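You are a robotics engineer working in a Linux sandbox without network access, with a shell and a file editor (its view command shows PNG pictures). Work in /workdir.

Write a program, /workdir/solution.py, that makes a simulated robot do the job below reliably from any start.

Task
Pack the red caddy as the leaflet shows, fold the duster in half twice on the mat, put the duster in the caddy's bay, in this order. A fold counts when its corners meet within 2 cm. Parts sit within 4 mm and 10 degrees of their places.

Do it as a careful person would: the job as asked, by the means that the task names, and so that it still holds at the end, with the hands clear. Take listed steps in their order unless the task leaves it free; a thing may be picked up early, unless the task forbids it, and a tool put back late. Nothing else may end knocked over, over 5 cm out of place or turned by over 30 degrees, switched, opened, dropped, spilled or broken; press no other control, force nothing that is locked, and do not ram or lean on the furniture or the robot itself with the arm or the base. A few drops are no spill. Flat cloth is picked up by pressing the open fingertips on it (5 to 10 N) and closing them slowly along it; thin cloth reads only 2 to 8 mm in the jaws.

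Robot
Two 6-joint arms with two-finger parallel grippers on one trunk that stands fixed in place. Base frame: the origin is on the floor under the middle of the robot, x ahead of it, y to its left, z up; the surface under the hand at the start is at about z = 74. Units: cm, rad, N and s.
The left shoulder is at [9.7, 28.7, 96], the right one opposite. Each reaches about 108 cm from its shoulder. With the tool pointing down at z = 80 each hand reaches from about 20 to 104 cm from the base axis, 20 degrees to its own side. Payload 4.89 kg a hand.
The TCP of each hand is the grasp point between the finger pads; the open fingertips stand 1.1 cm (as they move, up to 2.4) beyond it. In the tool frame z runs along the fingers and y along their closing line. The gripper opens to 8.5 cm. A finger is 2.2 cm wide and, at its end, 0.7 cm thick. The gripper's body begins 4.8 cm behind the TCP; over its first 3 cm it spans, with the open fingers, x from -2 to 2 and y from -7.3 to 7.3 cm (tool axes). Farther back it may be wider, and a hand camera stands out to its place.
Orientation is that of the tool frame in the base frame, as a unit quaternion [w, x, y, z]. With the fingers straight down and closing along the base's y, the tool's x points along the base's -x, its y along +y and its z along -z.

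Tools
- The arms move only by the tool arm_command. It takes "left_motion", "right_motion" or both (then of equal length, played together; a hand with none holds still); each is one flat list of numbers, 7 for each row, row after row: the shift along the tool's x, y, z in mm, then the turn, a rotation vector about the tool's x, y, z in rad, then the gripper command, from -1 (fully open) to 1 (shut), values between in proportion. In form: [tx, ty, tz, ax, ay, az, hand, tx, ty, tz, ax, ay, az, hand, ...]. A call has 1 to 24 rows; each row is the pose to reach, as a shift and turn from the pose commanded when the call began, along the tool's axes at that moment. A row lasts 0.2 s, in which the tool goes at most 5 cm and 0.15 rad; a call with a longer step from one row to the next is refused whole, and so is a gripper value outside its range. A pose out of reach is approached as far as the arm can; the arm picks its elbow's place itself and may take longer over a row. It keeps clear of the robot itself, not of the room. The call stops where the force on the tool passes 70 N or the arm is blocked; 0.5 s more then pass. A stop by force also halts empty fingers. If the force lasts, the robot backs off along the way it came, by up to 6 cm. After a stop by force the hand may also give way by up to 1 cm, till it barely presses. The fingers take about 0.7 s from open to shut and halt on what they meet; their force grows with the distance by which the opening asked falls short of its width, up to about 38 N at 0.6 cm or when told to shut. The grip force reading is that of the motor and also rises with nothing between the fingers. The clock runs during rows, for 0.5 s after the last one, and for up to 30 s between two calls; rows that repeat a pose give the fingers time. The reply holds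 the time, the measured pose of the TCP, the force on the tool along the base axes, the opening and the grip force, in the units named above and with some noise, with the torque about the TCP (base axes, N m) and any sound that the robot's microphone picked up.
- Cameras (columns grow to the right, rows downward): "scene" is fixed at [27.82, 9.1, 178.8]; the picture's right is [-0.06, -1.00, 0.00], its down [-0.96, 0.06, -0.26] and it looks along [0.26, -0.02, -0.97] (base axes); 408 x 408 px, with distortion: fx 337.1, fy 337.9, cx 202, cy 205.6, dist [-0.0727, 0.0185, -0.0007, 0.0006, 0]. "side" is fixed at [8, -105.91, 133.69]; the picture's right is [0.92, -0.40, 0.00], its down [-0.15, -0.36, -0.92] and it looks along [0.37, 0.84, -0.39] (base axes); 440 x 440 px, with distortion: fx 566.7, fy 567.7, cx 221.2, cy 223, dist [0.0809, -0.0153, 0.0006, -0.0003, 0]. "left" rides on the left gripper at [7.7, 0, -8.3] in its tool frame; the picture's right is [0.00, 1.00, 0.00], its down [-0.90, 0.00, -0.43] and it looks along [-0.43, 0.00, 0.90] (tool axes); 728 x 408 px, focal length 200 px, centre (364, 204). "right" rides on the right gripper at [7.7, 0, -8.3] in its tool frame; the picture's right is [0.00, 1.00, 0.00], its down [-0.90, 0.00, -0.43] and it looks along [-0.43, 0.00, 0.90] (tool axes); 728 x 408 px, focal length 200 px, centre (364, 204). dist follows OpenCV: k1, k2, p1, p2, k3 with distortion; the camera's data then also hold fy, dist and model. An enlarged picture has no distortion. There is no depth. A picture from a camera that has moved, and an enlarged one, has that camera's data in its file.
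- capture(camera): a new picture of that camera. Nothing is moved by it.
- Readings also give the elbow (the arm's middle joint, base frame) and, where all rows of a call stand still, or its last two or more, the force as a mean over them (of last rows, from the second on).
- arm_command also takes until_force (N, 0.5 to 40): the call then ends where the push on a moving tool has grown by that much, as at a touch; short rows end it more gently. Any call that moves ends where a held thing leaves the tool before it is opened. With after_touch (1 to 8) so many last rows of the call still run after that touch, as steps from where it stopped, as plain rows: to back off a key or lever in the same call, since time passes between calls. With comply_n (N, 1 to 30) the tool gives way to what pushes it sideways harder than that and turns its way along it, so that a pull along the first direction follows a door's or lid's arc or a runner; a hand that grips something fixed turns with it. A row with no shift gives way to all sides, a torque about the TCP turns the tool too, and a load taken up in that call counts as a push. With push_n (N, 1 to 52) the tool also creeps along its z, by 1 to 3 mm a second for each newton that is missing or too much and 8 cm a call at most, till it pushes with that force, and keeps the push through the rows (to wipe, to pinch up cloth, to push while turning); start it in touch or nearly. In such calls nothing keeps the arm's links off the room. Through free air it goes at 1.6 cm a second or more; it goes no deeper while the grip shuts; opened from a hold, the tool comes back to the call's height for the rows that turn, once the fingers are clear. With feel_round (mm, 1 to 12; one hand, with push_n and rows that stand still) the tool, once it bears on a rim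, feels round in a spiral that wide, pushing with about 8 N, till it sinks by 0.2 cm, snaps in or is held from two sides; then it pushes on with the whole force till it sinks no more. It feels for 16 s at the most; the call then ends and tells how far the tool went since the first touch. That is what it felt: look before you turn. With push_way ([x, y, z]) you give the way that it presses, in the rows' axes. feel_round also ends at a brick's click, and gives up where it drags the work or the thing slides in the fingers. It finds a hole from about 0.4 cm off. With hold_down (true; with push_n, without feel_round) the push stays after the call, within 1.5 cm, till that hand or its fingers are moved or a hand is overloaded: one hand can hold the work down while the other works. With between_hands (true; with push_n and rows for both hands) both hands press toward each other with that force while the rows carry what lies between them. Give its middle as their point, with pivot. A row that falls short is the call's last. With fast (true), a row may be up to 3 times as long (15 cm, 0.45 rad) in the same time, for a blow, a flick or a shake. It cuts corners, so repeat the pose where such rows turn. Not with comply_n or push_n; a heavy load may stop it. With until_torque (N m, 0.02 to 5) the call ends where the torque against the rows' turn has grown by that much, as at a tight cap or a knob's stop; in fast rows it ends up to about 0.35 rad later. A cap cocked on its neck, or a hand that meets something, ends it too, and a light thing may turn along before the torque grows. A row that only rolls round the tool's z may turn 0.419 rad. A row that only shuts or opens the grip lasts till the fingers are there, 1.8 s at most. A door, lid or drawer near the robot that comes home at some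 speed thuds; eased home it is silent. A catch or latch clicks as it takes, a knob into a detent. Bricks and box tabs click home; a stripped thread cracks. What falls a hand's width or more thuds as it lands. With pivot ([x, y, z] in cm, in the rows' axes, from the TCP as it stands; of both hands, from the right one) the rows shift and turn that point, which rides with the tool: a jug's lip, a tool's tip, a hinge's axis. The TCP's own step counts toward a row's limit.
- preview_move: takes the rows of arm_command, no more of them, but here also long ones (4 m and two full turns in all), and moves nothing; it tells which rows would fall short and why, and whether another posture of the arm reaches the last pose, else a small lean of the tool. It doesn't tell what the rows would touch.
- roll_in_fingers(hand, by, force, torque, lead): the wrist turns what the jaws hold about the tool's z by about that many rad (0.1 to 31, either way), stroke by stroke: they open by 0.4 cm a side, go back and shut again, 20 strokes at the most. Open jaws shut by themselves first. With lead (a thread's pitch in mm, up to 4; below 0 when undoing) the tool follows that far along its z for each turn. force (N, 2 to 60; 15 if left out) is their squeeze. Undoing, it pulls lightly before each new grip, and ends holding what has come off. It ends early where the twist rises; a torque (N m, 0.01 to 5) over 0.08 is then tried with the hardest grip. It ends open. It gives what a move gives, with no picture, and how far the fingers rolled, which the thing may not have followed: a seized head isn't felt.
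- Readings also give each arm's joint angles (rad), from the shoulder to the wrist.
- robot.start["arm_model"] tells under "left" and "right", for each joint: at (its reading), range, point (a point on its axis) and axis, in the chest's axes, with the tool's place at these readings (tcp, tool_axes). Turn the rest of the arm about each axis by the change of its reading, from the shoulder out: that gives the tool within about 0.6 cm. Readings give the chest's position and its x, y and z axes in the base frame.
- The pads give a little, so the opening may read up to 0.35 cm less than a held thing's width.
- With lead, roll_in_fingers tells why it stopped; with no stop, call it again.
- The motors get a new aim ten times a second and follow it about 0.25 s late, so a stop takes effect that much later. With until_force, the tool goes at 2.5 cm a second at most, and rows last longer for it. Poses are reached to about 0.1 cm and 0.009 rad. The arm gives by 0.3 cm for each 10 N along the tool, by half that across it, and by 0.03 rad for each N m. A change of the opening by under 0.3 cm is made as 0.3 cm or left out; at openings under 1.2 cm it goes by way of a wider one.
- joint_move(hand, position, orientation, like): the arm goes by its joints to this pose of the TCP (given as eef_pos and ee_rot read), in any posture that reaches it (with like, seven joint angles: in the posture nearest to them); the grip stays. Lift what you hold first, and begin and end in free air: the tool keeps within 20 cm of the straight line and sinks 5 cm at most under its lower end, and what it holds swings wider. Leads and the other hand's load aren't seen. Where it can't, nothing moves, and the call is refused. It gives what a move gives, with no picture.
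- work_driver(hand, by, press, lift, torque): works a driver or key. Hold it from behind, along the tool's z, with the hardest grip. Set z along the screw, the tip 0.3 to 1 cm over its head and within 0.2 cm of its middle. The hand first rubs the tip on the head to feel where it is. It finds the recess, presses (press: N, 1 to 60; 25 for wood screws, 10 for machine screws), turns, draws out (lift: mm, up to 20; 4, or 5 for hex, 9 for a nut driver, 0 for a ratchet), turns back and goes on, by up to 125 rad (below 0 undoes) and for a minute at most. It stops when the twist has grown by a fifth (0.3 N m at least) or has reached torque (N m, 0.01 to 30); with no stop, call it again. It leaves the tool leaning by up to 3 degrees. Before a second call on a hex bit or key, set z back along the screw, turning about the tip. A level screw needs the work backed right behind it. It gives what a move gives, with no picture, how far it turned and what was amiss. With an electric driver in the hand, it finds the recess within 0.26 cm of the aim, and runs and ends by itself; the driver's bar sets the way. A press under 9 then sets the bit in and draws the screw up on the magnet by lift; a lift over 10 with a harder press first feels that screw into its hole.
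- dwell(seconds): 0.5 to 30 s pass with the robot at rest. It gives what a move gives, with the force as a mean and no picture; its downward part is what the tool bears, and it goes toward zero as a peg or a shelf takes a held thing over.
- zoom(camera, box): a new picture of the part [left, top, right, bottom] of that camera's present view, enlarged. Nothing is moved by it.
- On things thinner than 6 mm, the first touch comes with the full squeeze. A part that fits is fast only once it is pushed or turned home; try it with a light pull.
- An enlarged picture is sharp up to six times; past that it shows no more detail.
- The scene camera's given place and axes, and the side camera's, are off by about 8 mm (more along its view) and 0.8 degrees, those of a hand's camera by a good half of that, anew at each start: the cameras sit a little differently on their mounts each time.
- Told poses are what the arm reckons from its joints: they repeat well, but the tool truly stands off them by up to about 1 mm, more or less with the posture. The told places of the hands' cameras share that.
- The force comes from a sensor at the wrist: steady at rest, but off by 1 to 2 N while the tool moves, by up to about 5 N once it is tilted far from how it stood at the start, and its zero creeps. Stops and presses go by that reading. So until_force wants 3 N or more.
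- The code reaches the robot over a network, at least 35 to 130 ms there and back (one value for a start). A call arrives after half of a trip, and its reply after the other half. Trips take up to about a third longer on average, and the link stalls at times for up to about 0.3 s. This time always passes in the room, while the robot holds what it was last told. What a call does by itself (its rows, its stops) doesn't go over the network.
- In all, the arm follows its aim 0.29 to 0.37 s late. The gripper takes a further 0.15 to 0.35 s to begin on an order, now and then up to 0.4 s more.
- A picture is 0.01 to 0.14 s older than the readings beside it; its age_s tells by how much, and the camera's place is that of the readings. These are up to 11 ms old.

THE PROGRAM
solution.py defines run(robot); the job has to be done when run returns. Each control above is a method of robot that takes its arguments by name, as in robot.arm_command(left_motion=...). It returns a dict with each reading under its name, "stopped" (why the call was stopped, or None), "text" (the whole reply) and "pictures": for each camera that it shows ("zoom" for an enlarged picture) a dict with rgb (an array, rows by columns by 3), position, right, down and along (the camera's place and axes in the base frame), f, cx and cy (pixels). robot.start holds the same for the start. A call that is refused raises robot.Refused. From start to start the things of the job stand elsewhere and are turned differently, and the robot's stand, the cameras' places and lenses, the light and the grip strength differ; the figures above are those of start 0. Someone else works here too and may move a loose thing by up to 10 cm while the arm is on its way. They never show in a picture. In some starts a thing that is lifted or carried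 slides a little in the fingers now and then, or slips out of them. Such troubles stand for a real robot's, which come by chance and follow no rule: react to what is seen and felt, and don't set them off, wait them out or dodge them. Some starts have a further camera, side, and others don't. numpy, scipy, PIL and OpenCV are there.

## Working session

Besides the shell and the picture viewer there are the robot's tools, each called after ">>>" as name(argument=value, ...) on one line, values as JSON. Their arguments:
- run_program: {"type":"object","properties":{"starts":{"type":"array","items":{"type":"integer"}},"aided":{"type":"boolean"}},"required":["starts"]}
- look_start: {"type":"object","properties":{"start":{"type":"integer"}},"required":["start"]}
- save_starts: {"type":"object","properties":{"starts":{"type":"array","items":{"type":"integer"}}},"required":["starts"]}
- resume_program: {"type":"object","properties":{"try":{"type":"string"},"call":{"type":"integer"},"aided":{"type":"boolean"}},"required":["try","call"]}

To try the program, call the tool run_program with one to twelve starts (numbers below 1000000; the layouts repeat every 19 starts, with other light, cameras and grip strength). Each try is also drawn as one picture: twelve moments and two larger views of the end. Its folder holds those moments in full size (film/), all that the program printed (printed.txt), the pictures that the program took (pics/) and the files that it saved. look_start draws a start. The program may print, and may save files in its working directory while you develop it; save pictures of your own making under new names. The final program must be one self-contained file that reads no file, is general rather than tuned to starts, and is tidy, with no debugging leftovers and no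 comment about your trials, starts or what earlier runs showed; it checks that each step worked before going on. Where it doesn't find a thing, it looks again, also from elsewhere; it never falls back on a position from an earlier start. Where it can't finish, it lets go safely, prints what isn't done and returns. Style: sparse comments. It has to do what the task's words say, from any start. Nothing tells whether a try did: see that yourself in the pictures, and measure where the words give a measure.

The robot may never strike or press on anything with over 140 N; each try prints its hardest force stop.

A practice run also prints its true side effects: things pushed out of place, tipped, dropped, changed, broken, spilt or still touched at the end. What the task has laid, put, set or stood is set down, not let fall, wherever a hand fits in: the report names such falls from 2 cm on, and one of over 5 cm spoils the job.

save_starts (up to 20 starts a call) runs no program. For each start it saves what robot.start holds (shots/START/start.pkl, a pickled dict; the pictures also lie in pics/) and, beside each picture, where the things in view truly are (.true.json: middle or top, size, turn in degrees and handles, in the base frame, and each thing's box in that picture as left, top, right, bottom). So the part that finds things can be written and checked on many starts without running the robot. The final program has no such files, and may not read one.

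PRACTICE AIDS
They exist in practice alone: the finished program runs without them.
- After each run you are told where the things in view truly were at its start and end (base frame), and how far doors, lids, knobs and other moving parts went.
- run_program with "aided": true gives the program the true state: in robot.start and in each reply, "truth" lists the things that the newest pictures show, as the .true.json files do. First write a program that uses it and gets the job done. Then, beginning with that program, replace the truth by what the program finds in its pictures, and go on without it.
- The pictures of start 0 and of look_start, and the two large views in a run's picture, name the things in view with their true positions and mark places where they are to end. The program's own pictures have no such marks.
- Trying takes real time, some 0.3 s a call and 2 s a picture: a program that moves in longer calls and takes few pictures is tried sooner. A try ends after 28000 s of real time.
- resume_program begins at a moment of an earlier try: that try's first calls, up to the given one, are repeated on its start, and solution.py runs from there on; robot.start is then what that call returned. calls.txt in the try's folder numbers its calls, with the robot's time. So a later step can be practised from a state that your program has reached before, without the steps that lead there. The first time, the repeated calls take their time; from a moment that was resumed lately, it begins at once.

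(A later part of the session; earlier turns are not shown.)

View /workdir/w/a.png

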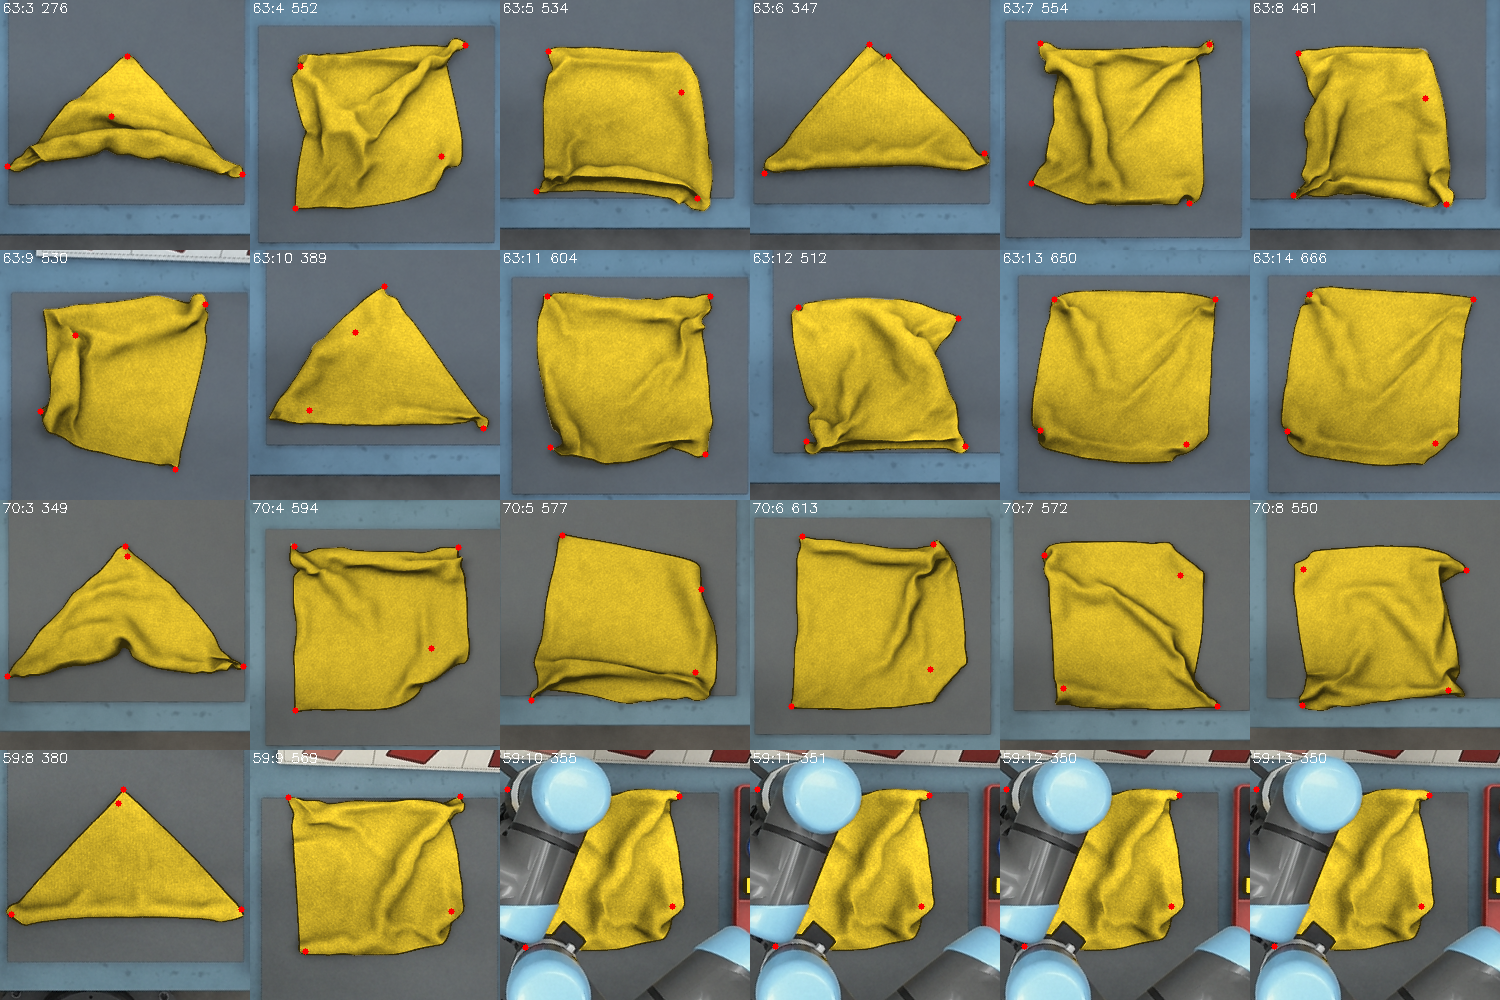

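```bash
cd /workdir && diff w/cloth_v3.py w/src_v4/cloth.py | head -120; sed -n '/round 9 /,/round 11/p' runs/113_start59/log.txt | cut -c1-200
```

```text
3,6c3,6
< # Ways to pinch a tip: turn of the closing line from the tip's bisector, opening, and how far inside.
< ALONG, ACROSS, WIDE, BROAD = (0.0, 3.2, 1.1), (np.pi / 2, 3.4, 1.1), (0.0, 5.5, 2.2), (np.pi / 2, 5.5, 2.8)
< ON_TOP = (0.0, 6.0, 4.2), (np.pi / 2, 6.0, 4.2)
< AT_TIP, AT_HEAP = (ALONG, ACROSS, WIDE, BROAD), (WIDE, BROAD, *ON_TOP)
---
> # Ways to pinch: turn of the closing line from the tip's bisector, opening, and how far inside. A tip shut in the jaws stays crimped.
> ACROSS, BROAD, WIDE = (np.pi / 2, 4.2, 1.8), (np.pi / 2, 5.5, 2.8), (0.0, 5.5, 2.2)
> ON_TOP = (np.pi / 2, 6.0, 4.2), (0.0, 6.0, 5.2)
> AT_TIP, AT_HEAP = (ACROSS, BROAD, *ON_TOP), (BROAD, *ON_TOP, WIDE)
157c157
<         diagonal = gap > 29
---
>         diagonal = gap > 28.3
166c166
<         landing = ((-12, 17, 3), (4, 5, 3), (9, 2.5, 2), (8.5, 0.7, 1)) if diagonal else ((-17, top - 2.5, 2.5), (-7, top - 7, 2.5), (8, 8, 3), (14.5, 2.5, 2), (14.5, 0.7, 1))
---
>         landing = ((-12, 17, 3), (4, 5, 3), (9, 2.5, 2), (8.5, 0.7, 1)) if diagonal else ((-17, top - 2.5, 2.5), (-7, top - 7, 2.5), (8, 8, 3), (14.3, 2.8, 2), (13.2, 0.7, 0.8))
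237c237
<     def slide(self, strokes, width=0.0, press=0.12):
---
>     def slide(self, strokes, press=0.08):
242c242
<             options = (self.aim(arm, farther, bearing(arm.rot[:, 1]) + angle, width, arm.rot[:2, 0]) for angle in (0, 0.6, -0.6, 1.2, -1.2))
---
>             options = (self.aim(arm, farther, bearing(arm.rot[:, 1]) + angle, 0.0, arm.rot[:2, 0]) for angle in (0, 0.6, -0.6, 1.2, -1.2))
247c247
<             self.touch(aims, 4)
---
>             self.touch(aims, 6)
round 9 area 569 t 571.5 [[66.8, 11.4, 74.6], [67.1, -14.6, 74.6], [49.6, -13.3, 74.6], [43.4, 8.9, 74.6]] 0.74 [17.5, 23.0, 23.5, 26.0, 30.1, 33.4]
  edge
   pinch left 1.6 4.2 1.8 w 0.27 [(0, [1.4, -0.1, 1.2])]
   pinch right 1.6 4.2 1.8 w 0.0 []
   pinch right 1.6 5.5 2.8 w 0.0 []
   pinch right 1.6 6.0 4.2 w 0.0 []
   pinch right 0.0 6.0 5.2 w 0.0 []
round 10 area 355 t 628.0 [[67.2, 11.8, 74.6], [66.3, -14.4, 74.6], [49.5, -13.3, 74.6], [43.3, 9.0, 74.6]] 0.74 [16.8, 23.1, 24.1, 26.2, 30.7, 32.8]
  tip
   pinch left 1.6 4.2 1.8 w 0.0 []
   pinch left 1.6 5.5 2.8 w 0.0 []
   pinch left 1.6 6.0 4.2 w 0.0 []
   pinch left 0.0 6.0 5.2 w 0.0 []
round 11 area 351 t 659.6 [[67.2, 11.8, 74.6], [66.3, -14.4, 74.6], [49.5, -13.3, 74.6], [43.3, 9.0, 74.6]] 0.74 [16.8, 23.1, 24.1, 26.2, 30.7, 32.8]
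```

```bash
cd /workdir && head -3 runs/113_start59/calls.txt | cut -c1-200; awk '$2>575 && $2<640' runs/113_start59/calls.txt | cut -c1-260 | head -24; ls runs/113_start59/film; grep -h STOP runs/113_*/log.txt | sed 's/row [0-9]*//' | sort | uniq -c
```

```text
1 3.1 s arm_command
2 3.1 s capture
3 3.2 s capture
298 576.1 s arm_command
299 578.0 s arm_command
300 584.3 s arm_command
301 586.0 s arm_command
302 586.8 s arm_command
303 592.3 s arm_command
304 594.6 s arm_command
305 595.5 s arm_command
306 596.6 s arm_command
307 597.7 s arm_command
308 599.3 s arm_command
309 600.2 s arm_command
310 601.9 s arm_command
311 603.4 s arm_command
312 604.5 s arm_command
313 605.5 s arm_command
314 607.3 s arm_command
315 608.2 s arm_command
316 609.9 s arm_command
317 611.4 s arm_command
318 612.5 s arm_command
319 613.5 s arm_command
320 615.4 s arm_command
321 616.3 s arm_command
00_0s.png
01_38s.png
02_77s.png
03_112s.png
04_157s.png
05_223s.png
06_350s.png
07_487s.png
08_635s.png
09_743s.png
10_868s.png
11_968s.png
      7    STOP stopped in  (left hand): the held thing left the tool; the commanded pose is now the 
      1    STOP stopped in  (right hand): the held thing left the tool; the commanded pose is now th
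      6    STOP stopped in  (right hand): the held thing left the tool; the commanded pose is now the
```

```bash
cd /workdir && python3 - <<'E'
import cv2,glob,numpy as np
f=sorted(glob.glob('runs/113_start59/film/*.png'))
ims=[cv2.imread(x) for x in f[7:10]]
p=sorted(glob.glob('runs/113_start59/pics/*_side.png'))
cv2.imwrite('w/a.png',np.hstack(ims)); print(f[7:10],p)
E
```

```text
['runs/113_start59/film/07_487s.png', 'runs/113_start59/film/08_635s.png', 'runs/113_start59/film/09_743s.png'] ['runs/113_start59/pics/000_side.png']
```

View /workdir/w/a.png

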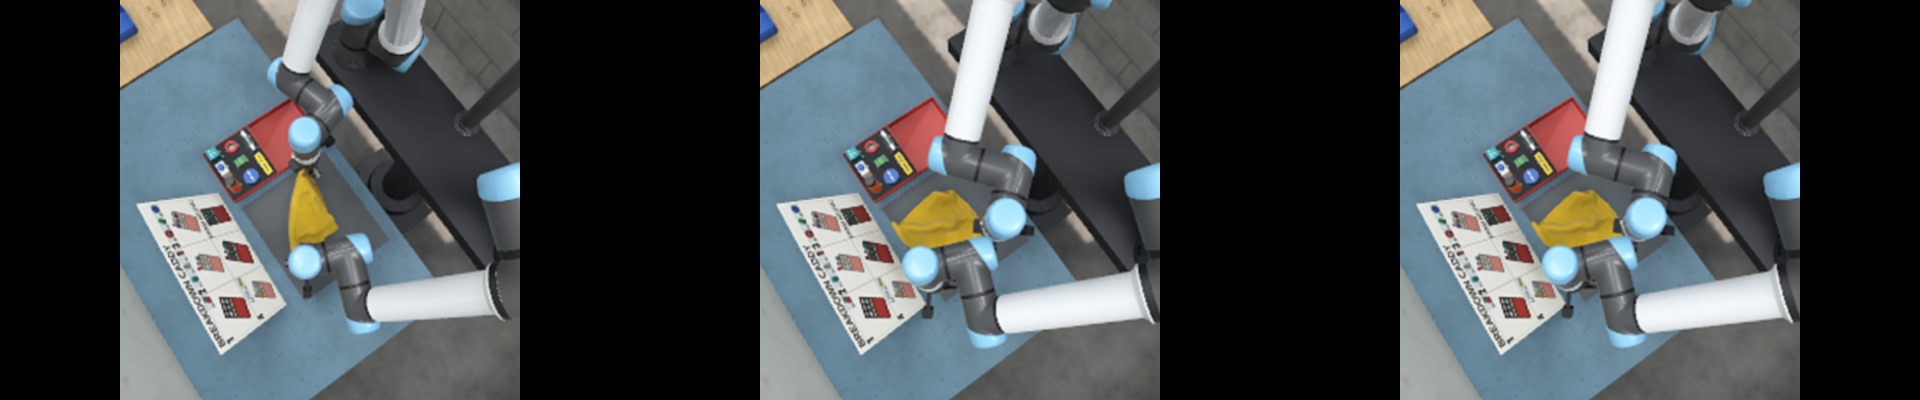

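```bash
cd /workdir; wc -l src/*.py; cat src/motion.py
```

```text
   271 src/cloth.py
   331 src/cloth_old.py
    68 src/dbg.py
    16 src/e1.py
    37 src/e10.py
    47 src/e11.py
    26 src/e12.py
    35 src/e13.py
    26 src/e14.py
    19 src/e15.py
    21 src/e16.py
    49 src/e17.py
    63 src/e18.py
    25 src/e19.py
    25 src/e2.py
    23 src/e20.py
    22 src/e21.py
    56 src/e22.py
    40 src/e23.py
    32 src/e24.py
    72 src/e25.py
    26 src/e26.py
    30 src/e27.py
    64 src/e28.py
    57 src/e29.py
    21 src/e3.py
     9 src/e30.py
    15 src/e31.py
    48 src/e32.py
    38 src/e33.py
    12 src/e34.py
    10 src/e35.py
     8 src/e36.py
    14 src/e4.py
    19 src/e5.py
    25 src/e6.py
    15 src/e7.py
    62 src/e8.py
    51 src/e9.py
   106 src/edges.py
    29 src/exp1.py
    27 src/exp10.py
    29 src/exp11.py
    48 src/exp12.py
    17 src/exp13.py
    83 src/exp14.py
    51 src/exp2.py
    24 src/exp3.py
    38 src/exp4.py
    42 src/exp5.py
    27 src/exp6.py
    30 src/exp7.py
    61 src/exp8.py
    53 src/exp9.py
   100 src/explib.py
    32 src/explib2.py
    33 src/explib3.py
    20 src/explib4.py
    38 src/explib5.py
   319 src/fold.py
   105 src/job.py
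    81 src/mat.py
   233 src/motion.py
   128 src/outline.py
   388 src/pack.py
    14 src/pack0.py
   171 src/things.py
   153 src/things_old.py
   117 src/view.py
  4425 total
import re
from functools import cached_property, lru_cache
from itertools import product

import numpy as np
import cv2
from scipy.ndimage import gaussian_filter1d, maximum_filter1d
from scipy.optimize import least_squares
from scipy.spatial.transform import Rotation
from scipy.stats import theilslopes

UP = np.array([0.0, 0.0, 1.0])
FULL_OPEN = 8.5
ARM_LENGTH, WRIST_OFFSET, WRIST_LINK, WRIST_TO_TCP = 81.7, 13.4, 10.0, 24.2


def log(*words):  #DBG
    with open('log.txt', 'a') as file:  #DBG
        print(*words, file=file)  #DBG
  #DBG
  #DBG
class Failed(Exception):
    pass


def unit(v):
    v = np.asarray(v, float)
    return v / max(np.linalg.norm(v), 1e-9)


def norm(v):
    return float(np.linalg.norm(v))


def at(xy, z):
    return np.array([xy[0], xy[1], z], float)


def heading(angle):
    return np.array([np.cos(angle), np.sin(angle), 0.0])


def bearing(v):
    return float(np.arctan2(v[1], v[0]))


def wrap(angle, period=2 * np.pi):
    return (angle + period / 2) % period - period / 2


def turn(rotvec):
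    return Rotation.from_rotvec(rotvec).as_matrix()


def rotvec(matrix):
    return Rotation.from_matrix(matrix).as_rotvec()


def tool_down(yaw, lean=0.0):
    """Tool axes with the fingers down; lean > 0 swings them away from the camera's side."""
    return turn(UP * yaw) @ turn([0, -lean, 0]) @ np.diag([-1.0, 1.0, -1.0])


def tip_length(opening):
    """How far the fingertips stand beyond the TCP."""
    return np.sqrt(5.715 ** 2 - (opening / 2 - 0.5) ** 2) - 3.28


class Arm:
    def __init__(self, rig, name):
        self.rig, self.name = rig, name
        self.width = FULL_OPEN
        self.side = 1 if name == 'left' else -1
        joints = np.array(rig.reply['arm_model'][name]['point'], float)
        self.shoulder = joints[0] + rig.reply['chest position']
        self.sync()

    def read(self, key):
        return np.array(self.rig.reply[f'{self.name}_{key}'], float)

    def measured(self):
        w, x, y, z = self.read('ee_rot')
        return self.read('eef_pos'), Rotation.from_quat([x, y, z, w]).as_matrix()

    def sync(self):
        self.pos, self.rot = self.measured()

    @property
    def opening(self):
        return float(self.read('opening'))

    def radial(self, pos):
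        """Bearing of the arm's plane when the wrist is over pos."""
        out = (pos - self.shoulder)[:2]
        return bearing(out) + self.side * np.arcsin(min(1, WRIST_OFFSET / norm(out)))

    def slack(self, pos, rot):
        """Reach to spare at this tool pose."""
        wrist = pos - WRIST_TO_TCP * rot[:, 2]
        across = heading(self.radial(wrist) + np.pi / 2)
        span = wrist - WRIST_LINK * unit(np.cross(rot[:, 2], across)) - self.shoulder
        return ARM_LENGTH - norm(span - across * (span @ across))

    def within_reach(self, pos, rot, spare=2.0):
        pos = np.array(pos, float)
        for _ in range(80):
            if self.slack(pos, rot) >= spare:
                break
            pos -= at(unit((pos - self.shoulder)[:2]), 0)
        return pos

    def roll(self, pos, rot):
        """Turn of the wrist's last joint from its middle."""
        wrist = pos - WRIST_TO_TCP * rot[:, 2]
        link = unit(np.cross(rot[:, 2], heading(self.radial(wrist) + np.pi / 2)))
        return float(np.arctan2(link @ rot[:, 1], -link @ rot[:, 0]))

    def leaning(self, tip, rot, spare=2.0, most=1.2):
        """The pose that holds the shut fingertips at `tip`, leaned outward as far as the reach asks."""
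        axis = heading(self.radial(tip) - np.pi / 2)
        for lean in np.arange(0, most, 0.04):
            leaned = turn(axis * lean) @ rot
            pos = tip - leaned[:, 2] * tip_length(0)
            if self.slack(pos, leaned) >= spare:
                break
        return dict(pos=pos, rot=leaned)

    def hull(self, pos, rot):
        """Balls (x, y, z, radius) that cover the hand, its camera, the wrist and the forearm."""
        x, y, z = rot.T
        wrist = pos - WRIST_TO_TCP * z
        across = heading(self.radial(wrist) + np.pi / 2)
        knee = wrist - WRIST_LINK * unit(np.cross(z, across))
        cuff = knee + self.side * WRIST_OFFSET * across
        span = cuff - self.shoulder
        rise = np.sqrt(max(41 ** 2 - span @ span / 4, 0))
        elbow = self.shoulder + span * 0.52 + rise * unit(np.cross(span, across))
        rods = [(pos + 1.5 * z, pos - 4 * z, 2.0), (pos - 7 * z - 3.5 * y, pos - 7 * z + 3.5 * y, 2.7),
                (pos - 9 * z, wrist - 2 * z, 4.4), (pos + 7.7 * x - 9.5 * z, pos + 4 * x - 13 * z, 2.7),
                (wrist, knee, 4.5), (knee, cuff, 5.5), (cuff, elbow, 5.5)]
        return np.array([[*(a + (b - a) * t), radius] for a, b, radius in rods
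                         for t in np.linspace(0, 1, int(norm(b - a) / radius) + 2)])

    def rows(self, poses):
        out = []
        for pos, rot, width in poses:
            out += [*(10 * self.rot.T @ (pos - self.pos)), *rotvec(self.rot.T @ rot),
                    np.clip(1 - 2 * width / FULL_OPEN, -1, 1)]
        return [round(float(v), 5) for v in out]

    def line(self, pos=None, rot=None, width=None, step=4.5, count=None, start=None):
        p0, r0, w0 = start or (self.pos, self.rot, self.width)
        p1 = p0 if pos is None else np.asarray(pos, float)
        r1 = r0 if rot is None else rot
        w1 = w0 if width is None else width
        roll = 0.0
        if norm(rotvec(r0.T @ r1)) > 1.5:
            roll = self.roll(p1, r1) - self.roll(p0, r0)
        swing = rotvec(r0.T @ r1 @ turn(-UP * roll))
        count = max(count or 1, int(np.ceil(max(norm(p1 - p0) / step, (norm(swing) + abs(roll)) / 0.145))))
        return [(p0 + (p1 - p0) * t, r0 @ turn(swing * t) @ turn(UP * roll * t), w0 + (w1 - w0) * t)
                for t in np.arange(1, count + 1) / count]

    def play(self, poses, **options):
        return self.rig.play({self: poses}, **options)

    def path(self, *legs):
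        poses = []
        for leg in legs:
            poses += self.line(**leg, start=poses[-1] if poses else None)
        return poses

    def follow(self, *legs, **options):
        return self.play(self.path(*legs), **options)

    def move(self, pos=None, rot=None, width=None, step=4.5, count=None, hold=0, **options):
        poses = self.line(pos, rot, width, step, count)
        return self.play(poses + poses[-1:] * hold, **options)


class Rig:
    def __init__(self, robot):
        self.robot = robot
        self.reply = robot.start
        self.left, self.right = Arm(self, 'left'), Arm(self, 'right')
        self.soft_work = False

    def clearance(self, left, right):
        a, b = self.left.hull(*left[:2]), self.right.hull(*right[:2])
        return float((np.linalg.norm(a[:, None, :3] - b[:, :3], axis=2) - a[:, None, 3] - b[:, 3]).min())

    def in_step(self, legs):
        """Poses for several arms that pass each of their legs at the same time."""
        plans = {arm: [] for arm in legs}
        for stage in zip(*legs.values()):
            starts = [poses[-1] if poses else None for poses in plans.values()]
            count = max(len(arm.line(**leg, start=start)) for arm, leg, start in zip(legs, stage, starts))
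            for arm, leg, start in zip(legs, stage, starts):
                plans[arm] += arm.line(**{**leg, 'count': count}, start=start)
        return plans

    def together(self, legs, **options):
        return self.play(self.in_step(legs), **options)

    def play(self, plans, **options):
        length = max(map(len, plans.values()))
        plans = {arm: poses + poses[-1:] * (length - len(poses)) for arm, poses in plans.items()}
        while any(plans.values()):
            chunk = {arm: poses[:24] for arm, poses in plans.items()}
            motions = {f'{arm.name}_motion': arm.rows(poses) for arm, poses in chunk.items()}
            self.reply = self.robot.arm_command(**motions, **options)
            stopped = self.reply['stopped']
            if stopped and 'until_force' not in options and self.soft_work:  #DBG
                log('   STOP', stopped[:90])  #DBG
            let_go = self.soft_work and re.search(r'row (\d+).*held thing left', stopped or '')
            if let_go:
                rest = {arm: poses[int(let_go[1]) - 1:] for arm, poses in plans.items()}
                for arm in chunk:
                    arm.sync()
                back = self.in_step({arm: [dict(zip(('pos', 'rot', 'width'), poses[0]))] for arm, poses in rest.items()})
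                plans = {arm: back[arm] + poses[1:] for arm, poses in rest.items()}
                continue
            plans = {arm: poses[24:] for arm, poses in plans.items()}
            for arm, poses in chunk.items():
                arm.pos, arm.rot, arm.width = poses[-1]
                if norm(arm.read('eef_pos') - arm.pos) > 0.8 and norm(arm.read('contact_force')) < 10:
                    stopped = stopped or 'short of its aim'
            if stopped or 'push_n' in options:
                for arm in chunk:
                    arm.sync()
            if stopped:
                return stopped
        return None
```

```bash
cd /workdir; cat src/cloth.py
```

```text
# Ways to pinch: turn of the closing line from the tip's bisector, opening, and how far inside. A tip shut in the jaws stays crimped.
ACROSS, BROAD, WIDE = (np.pi / 2, 4.2, 1.8), (np.pi / 2, 5.5, 2.8), (0.0, 5.5, 2.2)
ON_TOP = (np.pi / 2, 6.0, 4.2), (0.0, 6.0, 5.2)
AT_TIP, AT_HEAP = (ACROSS, BROAD, *ON_TOP), (BROAD, *ON_TOP, WIDE)
EMPTY = 0.125


class ClothHands:
    """Pinching, sliding and laying cloth."""

    def __init__(self, job):
        self.job, self.rig = job, job.rig
        self.arms = self.rig.left, self.rig.right
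        nearer = np.clip(local(job.mat, (55, job.mat[1])), (-1.8, -3.3), (1.8, 3.3))
        self.site = np.r_[place(job.mat, nearer), job.mat[2]]

    def park(self, arms=None):
        legs = {}
        for arm in arms or self.arms:
            spot = np.array([min(self.site[0] - 8, 58), self.site[1] + arm.side * 40, 99])
            level = tool_down(arm.radial(spot) - np.clip(arm.roll(arm.pos, arm.rot), -1.6, 1.6))
            high = arm.within_reach(at(arm.pos, max(arm.pos[2], 90)), arm.rot)
            legs[arm] = [dict(pos=high), dict(pos=high + (spot - high) * [0.2, 0.6, 0.6]), dict(pos=spot, rot=level)]
        self.rig.together({arm: leg for arm, leg in legs.items() if norm(leg[-1]['pos'] - arm.pos) > 1} or legs)

    def level(self, point):
        if outside(local(self.job.caddy, point), CADDY_SIZE) < 0:
            return TABLE + BAY_FLOOR
        return CLOTH_LEVEL if outside(local(self.job.mat, point), MAT_SIZE) < 0.8 else TABLE

    def is_free(self, point, room):
        """Whether fingers that need this much room keep off the caddy's walls and parts."""
        point = local(self.job.caddy, point)
        return outside(point, CADDY_SIZE) > room or outside(point - BAY_PLACE, BAY_SIZE) < -room

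    @staticmethod
    def tip(arm):
        return arm.pos + arm.rot[:, 2] * tip_length(0)

    @staticmethod
    def holding(arms):
        return all(arm.opening > EMPTY for arm in arms)

    def room(self, poses, obstacles=None):
        """How far the hand stays from the packed parts and the leaflet."""
        points = np.vstack([pos + hand_points(round(width)) @ rot.T for pos, rot, width in poses])
        return room_left(points, obstacles or self.job.packer.obstacles(None, caddy=False))

    def carrying(self, arm, tip, rot):
        """The pose that holds the fingertips at `tip`, leaned for reach and away from the tall parts in the caddy."""
        for lean in np.arange(0, 0.41, 0.1):
            pose = arm.leaning(tip, turn(-heading(self.site[2]) * lean) @ rot)
            if self.room([(pose['pos'], pose['rot'], 3)], self.job.packer.parts_around()) > 2.5:
                break
        return pose

    def aim(self, arm, point, closing, width, away=None, swing=0.0, lean=0.0, strokes=()):
        """Pose that sets both fingertips round the point, with reach and room for the strokes; the camera goes toward `away` if it can."""
        def strain(rot):
            roll = arm.roll(at(point, 77), rot)
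            return max(0, abs(roll) - 2.7, abs(roll - swing) - 2.6)

        def cost(rot):
            return 10 * strain(rot) + 0.2 * abs(arm.roll(at(point, 77), rot)) - (0 if away is None else rot[:2, 0] @ unit(away))

        first, second = sorted((tool_down(closing + side * np.pi / 2) for side in (1, -1)), key=cost)
        for upright, more in product((first,) if strain(second) else (first, second), sorted(np.arange(-0.6, 0.61, 0.05), key=abs)):
            axis = upright[:, 1] * (np.sign(np.cross(UP, at(away, 0)) @ upright[:, 1]) if lean else 1)
            rot = turn(axis * (lean + more)) @ upright
            pos = at(point, self.level(point) + 1.1 * abs(rot[2, 0])) - rot[:, 2] * tip_length(width)
            places = [pos + at(shift, 0) for shift in ((0, 0), *strokes)]
            if (min(arm.slack(p + height * UP, rot) for p in places for height in (0, 3)) > 0.7
                    and self.room([(p, rot, width) for p in places]) > 0.9):
                return dict(pos=pos, rot=rot, width=width)
        return None

    def hover(self, aims, high):
        def legs(arm, aim, least):
            goal = arm.within_reach(aim['pos'] + high * UP, aim['rot'], 0.7)
            return [dict(pos=arm.within_reach(at(arm.pos, max(arm.pos[2], aim['pos'][2] + 3, least)), arm.rot, 0.3)),
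                    {**aim, 'pos': arm.within_reach(at(goal, max(goal[2], least)), aim['rot'], 0.7)}, dict(pos=goal)]

        if min(self.room(arm.path(*legs(arm, aim, 0)), self.job.packer.parts_around()) for arm, aim in aims.items()) > 1.5:
            self.rig.together({arm: legs(arm, aim, 0)[:2] for arm, aim in aims.items()})
        else:
            self.rig.together({arm: legs(arm, aim, TABLE + 17) for arm, aim in aims.items()})

    def touch(self, aims, high=8.0):
        self.hover(aims, high)
        self.rig.together({arm: [dict(pos=aim['pos'] + 1.5 * UP, step=3)] for arm, aim in aims.items()})
        self.land(aims)

    def land(self, aims):
        for (arm, aim), force in product(aims.items(), (3, 6)):
            if force == 3 or arm.pos[2] - aim['pos'][2] > 0.6:
                arm.move(aim['pos'] - 0.7 * UP, step=0.3, until_force=force)

    def draw(self, shifts, lift=4.0):
        """Presses by the downward part of each shift, slides by the rest and lifts."""
        self.rig.together({arm: [dict(pos=arm.pos + shift * UP), dict(pos=arm.pos + shift, step=0.55), dict(count=2),
                                 dict(pos=arm.pos + at(shift, lift), step=1.5)] for arm, shift in shifts.items()})

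    def gather(self, arms, press=0.3, count=6, lag=0, shift=(0, 0)):
        """Presses the open fingertips down and shuts them along the cloth; the hand rises `lag` rows after them as they lengthen."""
        shares = np.clip(np.arange(-lag, count + lag + 1) / count, 0, 1)
        self.rig.play({arm: [(arm.pos + at(np.multiply(shift, late), -press)
                              - arm.rot[:, 2] * (tip_length(arm.width * (1 - late)) - tip_length(arm.width)), arm.rot, arm.width * (1 - share))
                             for late, share in zip(shares, shares[lag:])] for arm in arms})

    def release(self, arms, width=3.0):
        self.rig.together({arm: [dict(width=width), dict(pos=arm.pos - 4 * arm.rot[:, 2], step=1.5),
                                 dict(pos=arm.within_reach(arm.pos - 4 * arm.rot[:, 2] + 4 * UP, arm.rot))] for arm in arms})

    def pinch(self, arm, spot, ways, away=None, swing=0.0):
        for angle, width, inset in ways:
            point = spot.point + inset * flat(spot.inward)
            aim = self.aim(arm, point, spot.inward + angle, width, away, swing)
            if aim is None or not self.is_free(point, width / 2 + 1.3):
                continue
            self.touch({arm: aim}, 3.5 if norm(self.tip(arm)[:2] - point) < 4 else 9)
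            self.gather([arm], count=2)
            arm.move(arm.pos + 2.5 * UP, step=1.3)
            log(f'   pinch {arm.name} {angle:.1f} {width} {inset} w {arm.opening} {self.job.rel(arm)}')  #DBG
            if self.holding([arm]):
                return True
        return False

    def pinch_two(self, spots):
        """Pinches two spots, one with each hand; gives the hands' axes at the pinch, or None."""
        def cost(arms):
            apart = sum(arm.side * spot.point for arm, spot in zip(arms, spots))
            facing = bearing(apart) - np.pi / 2
            poses = {arm: (at(spot.point, 77), tool_down(facing - arm.side * np.pi / 2)) for arm, spot in zip(arms, spots)}
            return (abs(wrap(facing - self.site[2] / 2)) + 0.2 * max(0, 4 - self.rig.clearance(*(poses[arm] for arm in self.arms)))
                    + 0.2 * sum(max(0, 1 - arm.slack(*pose)) for arm, pose in poses.items()))

        first, second = min((self.arms, self.arms[::-1]), key=cost)
        apart = first.side * (spots[0].point - spots[1].point)
        swing = wrap(self.site[2] - bearing(apart) + np.pi / 2)
        if not self.pinch(first, spots[0], AT_TIP, first.side * apart, swing):
            return None
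        upright, lean = {first: first.rot}, np.clip((26 - norm(apart)) / 20, 0, 0.75)
        if lean > 0.05:
            first.move(**first.leaning(self.tip(first), turn(np.cross(UP, at(first.side * unit(apart), 0)) * lean) @ first.rot))
        if not self.pinch(second, spots[1], AT_TIP, second.side * apart, swing):
            first.move(first.pos - 1.8 * UP, step=1)
            return self.release([first])
        upright[second] = second.rot
        return {arm: turn(UP * (bearing(rot[:, 1]) - np.pi / 2)) @ tool_down(0) for arm, rot in upright.items()}

    def lay_by_two(self, spots, centre):
        """Hangs the cloth taut between both hands, shakes it out and draws it onto the mat; gives the place of the held edge."""
        upright = self.pinch_two(spots)
        if not upright:
            return None
        left, right = (self.tip(arm)[:2] for arm in self.arms)
        middle, gap, facing = (left + right) / 2, max(norm(left - right), 21), bearing(left - right) - np.pi / 2
        way = -1 if (centre - middle) @ flat(facing) > 0 else 1
        swing, top = wrap(self.site[2] - facing), DUSTER_SIDE + 2

        def stage(xy, height, gap, share=1.0, **pace):
            side = heading(facing + swing * share + np.pi / 2) * gap / 2
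            return {arm: dict(**self.carrying(arm, at(xy, CLOTH_LEVEL + height) + arm.side * side, turn(UP * swing * share) @ upright[arm]), **pace)
                    for arm in self.arms}

        def go(stages, **options):
            return self.rig.together({arm: [s[arm] for s in stages] for arm in self.arms}, **options)

        def along(distance):
            return place(self.site, [way * distance, np.interp(distance, (-12, 4), (3, 0))])

        lifted, start = middle + 0.7 * (centre - middle), along(-17)
        stages = [stage(lifted, share * top, gap, 0, step=3) for share in (0.7, 1)]
        stages += [stage(lifted + (start - lifted) * t, top, gap, t) for t in np.linspace(0, 1, 2 + int(abs(swing) / 0.3))[1:]]
        go(stages + stages[-1:] * 2)
        go([stage(start, top, 33.5, step=0.4)], until_force=3)
        gap = norm(self.tip(self.arms[0]) - self.tip(self.arms[1])) - 0.8
        log(f'   taut {gap:.1f} way {way} {[a.opening for a in self.arms]}')  #DBG
        diagonal = gap > 28.3
        go([stage(start, top, gap)])
        if self.holding(self.arms):
            go([stage(along(s - 16), top + 2, gap, step=14) for s in (-3, -3, 7, 7, -3, -3, 7, 7, 0, 0, 0, 0, 0)], fast=True)
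        if not self.holding(self.arms):
            log('   LOST')  #DBG
            empty, other = sorted(self.arms, key=lambda arm: arm.opening)
            self.park([empty])
            return self.draw_out(other, self.tip(other)) if self.holding([other]) else None
        landing = ((-12, 17, 3), (4, 5, 3), (9, 2.5, 2), (8.5, 0.7, 1)) if diagonal else ((-17, top - 2.5, 2.5), (-7, top - 7, 2.5), (8, 8, 3), (14.3, 2.8, 2), (13.2, 0.7, 0.8))
        go([stage(along(distance), height, gap, step=step) for distance, height, step in landing])
        self.release(self.arms)
        return along(landing[-1][0])

    def arm_for(self, point):
        return max(self.arms, key=lambda arm: min(2, arm.slack(at(point, 78), tool_down(0))) + 0.02 * arm.side * (local(self.site, point)[1] + 10))

    def lay_by_one(self, spot, ways, centre):
        arm = self.arm_for(spot.point)
        return self.draw_out(arm, centre) if self.pinch(arm, spot, ways) else None

    def draw_out(self, arm, centre):
        """Hangs the cloth from one hand and draws it out across the mat; gives the place of the held end."""
        start, end = place(self.site, [10 * arm.side, 22]), place(self.site, [-9 * arm.side, -13])
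        way, rot = unit(end - start), tool_down(bearing(arm.rot[:, 1]) - np.pi / 2)
        swing = np.clip(arm.roll(at(start, 110), rot), -2.2, 2.2) - arm.roll(at(start, 110), rot)
        arm.follow(dict(**arm.leaning(at(centre, 100), rot), step=3), *(
            dict(**self.carrying(arm, at(xy, CLOTH_LEVEL + height), turn(-UP * swing) @ rot), step=step, count=count) for xy, height, step, count in
            ((start, 39, 4, 1), (start, 39, 4, 3), (start + 7 * way, 32, 2.5, 1), (end - 8 * way, 7, 3, 1), (end + way, 3, 2, 1), (end, 0.8, 1, 1))))
        self.release([arm])
        return end

    def lay_doubled(self, way, swing, centre, drop=11.3, last=(1.6, 0.7)):
        """Lifts the ridge that both hands hold until its two halves hang, and draws them out flat behind it."""
        self.rig.together({arm: [dict(count=2)] for arm in self.arms})
        log('   ridge', [a.opening for a in self.arms])  #DBG
        if not self.holding(self.arms):
            self.release(self.arms)
            return False
        tips, rots = {arm: self.tip(arm)[:2] for arm in self.arms}, {arm: arm.rot for arm in self.arms}
        middle, over = sum(tips.values()) / 2, np.cross(UP, at(way, 0))

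        def go(*stages):
            legs = {arm: [] for arm in self.arms}
            for (xy, height, share, tilt, step), arm in product(stages, self.arms):
                spin = turn(UP * swing * share)
                tip = at(xy, CLOTH_LEVEL + height) + spin @ at(tips[arm] - middle, 0)
                legs[arm].append(dict(**arm.leaning(tip, turn(over * tilt) @ spin @ rots[arm], 1.0), step=step))
            self.rig.together(legs)

        end = centre + (drop / 2 - 1) * way
        start = end - 22 * way
        go((middle, drop + 5, 0, 0, 1.5), *((middle + (start - middle) * t, drop + 5, t, 0, 2.5) for t in (0.5, 1, 1, 1)))
        self.job.show('   hang')  #DBG
        go(*((end - back * way, height, 1, tilt, 1.2) for back, height, tilt in
             ((22, drop + 1, 0), (12, drop - 2, 0.25), (6, drop / 2 + 0.4, 0.64 * last[1]), (0, *last))))
        held = self.holding(self.arms)
        self.job.show(f'   laid {[a.opening for a in self.arms]}')  #DBG
        self.release(self.arms, 2.4)
        return held

    def iron(self, strokes):
        """Comes down on tips from outside, which uncurls them, and draws the fingertips to their goals; strokes holds a Spot, a goal and a press for each arm."""
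        aims, outs = {}, {arm: -flat(stroke[0].inward) for arm, stroke in strokes.items()}
        for arm, (spot, goal, _) in strokes.items():
            aim = self.aim(arm, spot.point, spot.inward, 0.0, outs[arm], strokes=[goal - spot.point, 1.5 * outs[arm]])
            if aim and self.is_free(goal, 1.8):
                aims[arm] = aim
        if len(aims) == 2 and self.rig.clearance(*((aims[arm]['pos'], aims[arm]['rot']) for arm in self.arms)) < 3:
            for arm in self.arms:
                self.park()
                self.iron({arm: strokes[arm]})
        elif aims:
            above = {arm: aim['pos'] + at(2 * outs[arm], 0) for arm, aim in aims.items()}
            self.hover({arm: {**aim, 'pos': above[arm]} for arm, aim in aims.items()}, 5)
            self.rig.together({arm: [dict(pos=above[arm] + 2.5 * UP, step=2), dict(pos=aim['pos'] + 0.6 * UP, step=0.8)] for arm, aim in aims.items()})
            self.land(aims)
            self.draw({arm: at(strokes[arm][1] - strokes[arm][0].point, -strokes[arm][2]) for arm in aims})

    def slide(self, strokes, press=0.08):
        """Presses fingertips on the top layer and slides it; strokes holds a point and a shift for each arm."""
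        aims = {}
        for arm, (point, shift) in strokes.items():
            options = (self.aim(arm, point, bearing(arm.rot[:, 1]) + angle, 0.0, arm.rot[:2, 0], strokes=[shift])
                       for angle in (0, 0.6, -0.6, 1.2, -1.2))
            aim = next(filter(None, options), None)
            if aim:
                aims[arm] = aim
        if aims:
            self.touch(aims, 6)
            self.draw({arm: at(strokes[arm][1], -press) for arm in aims})
```

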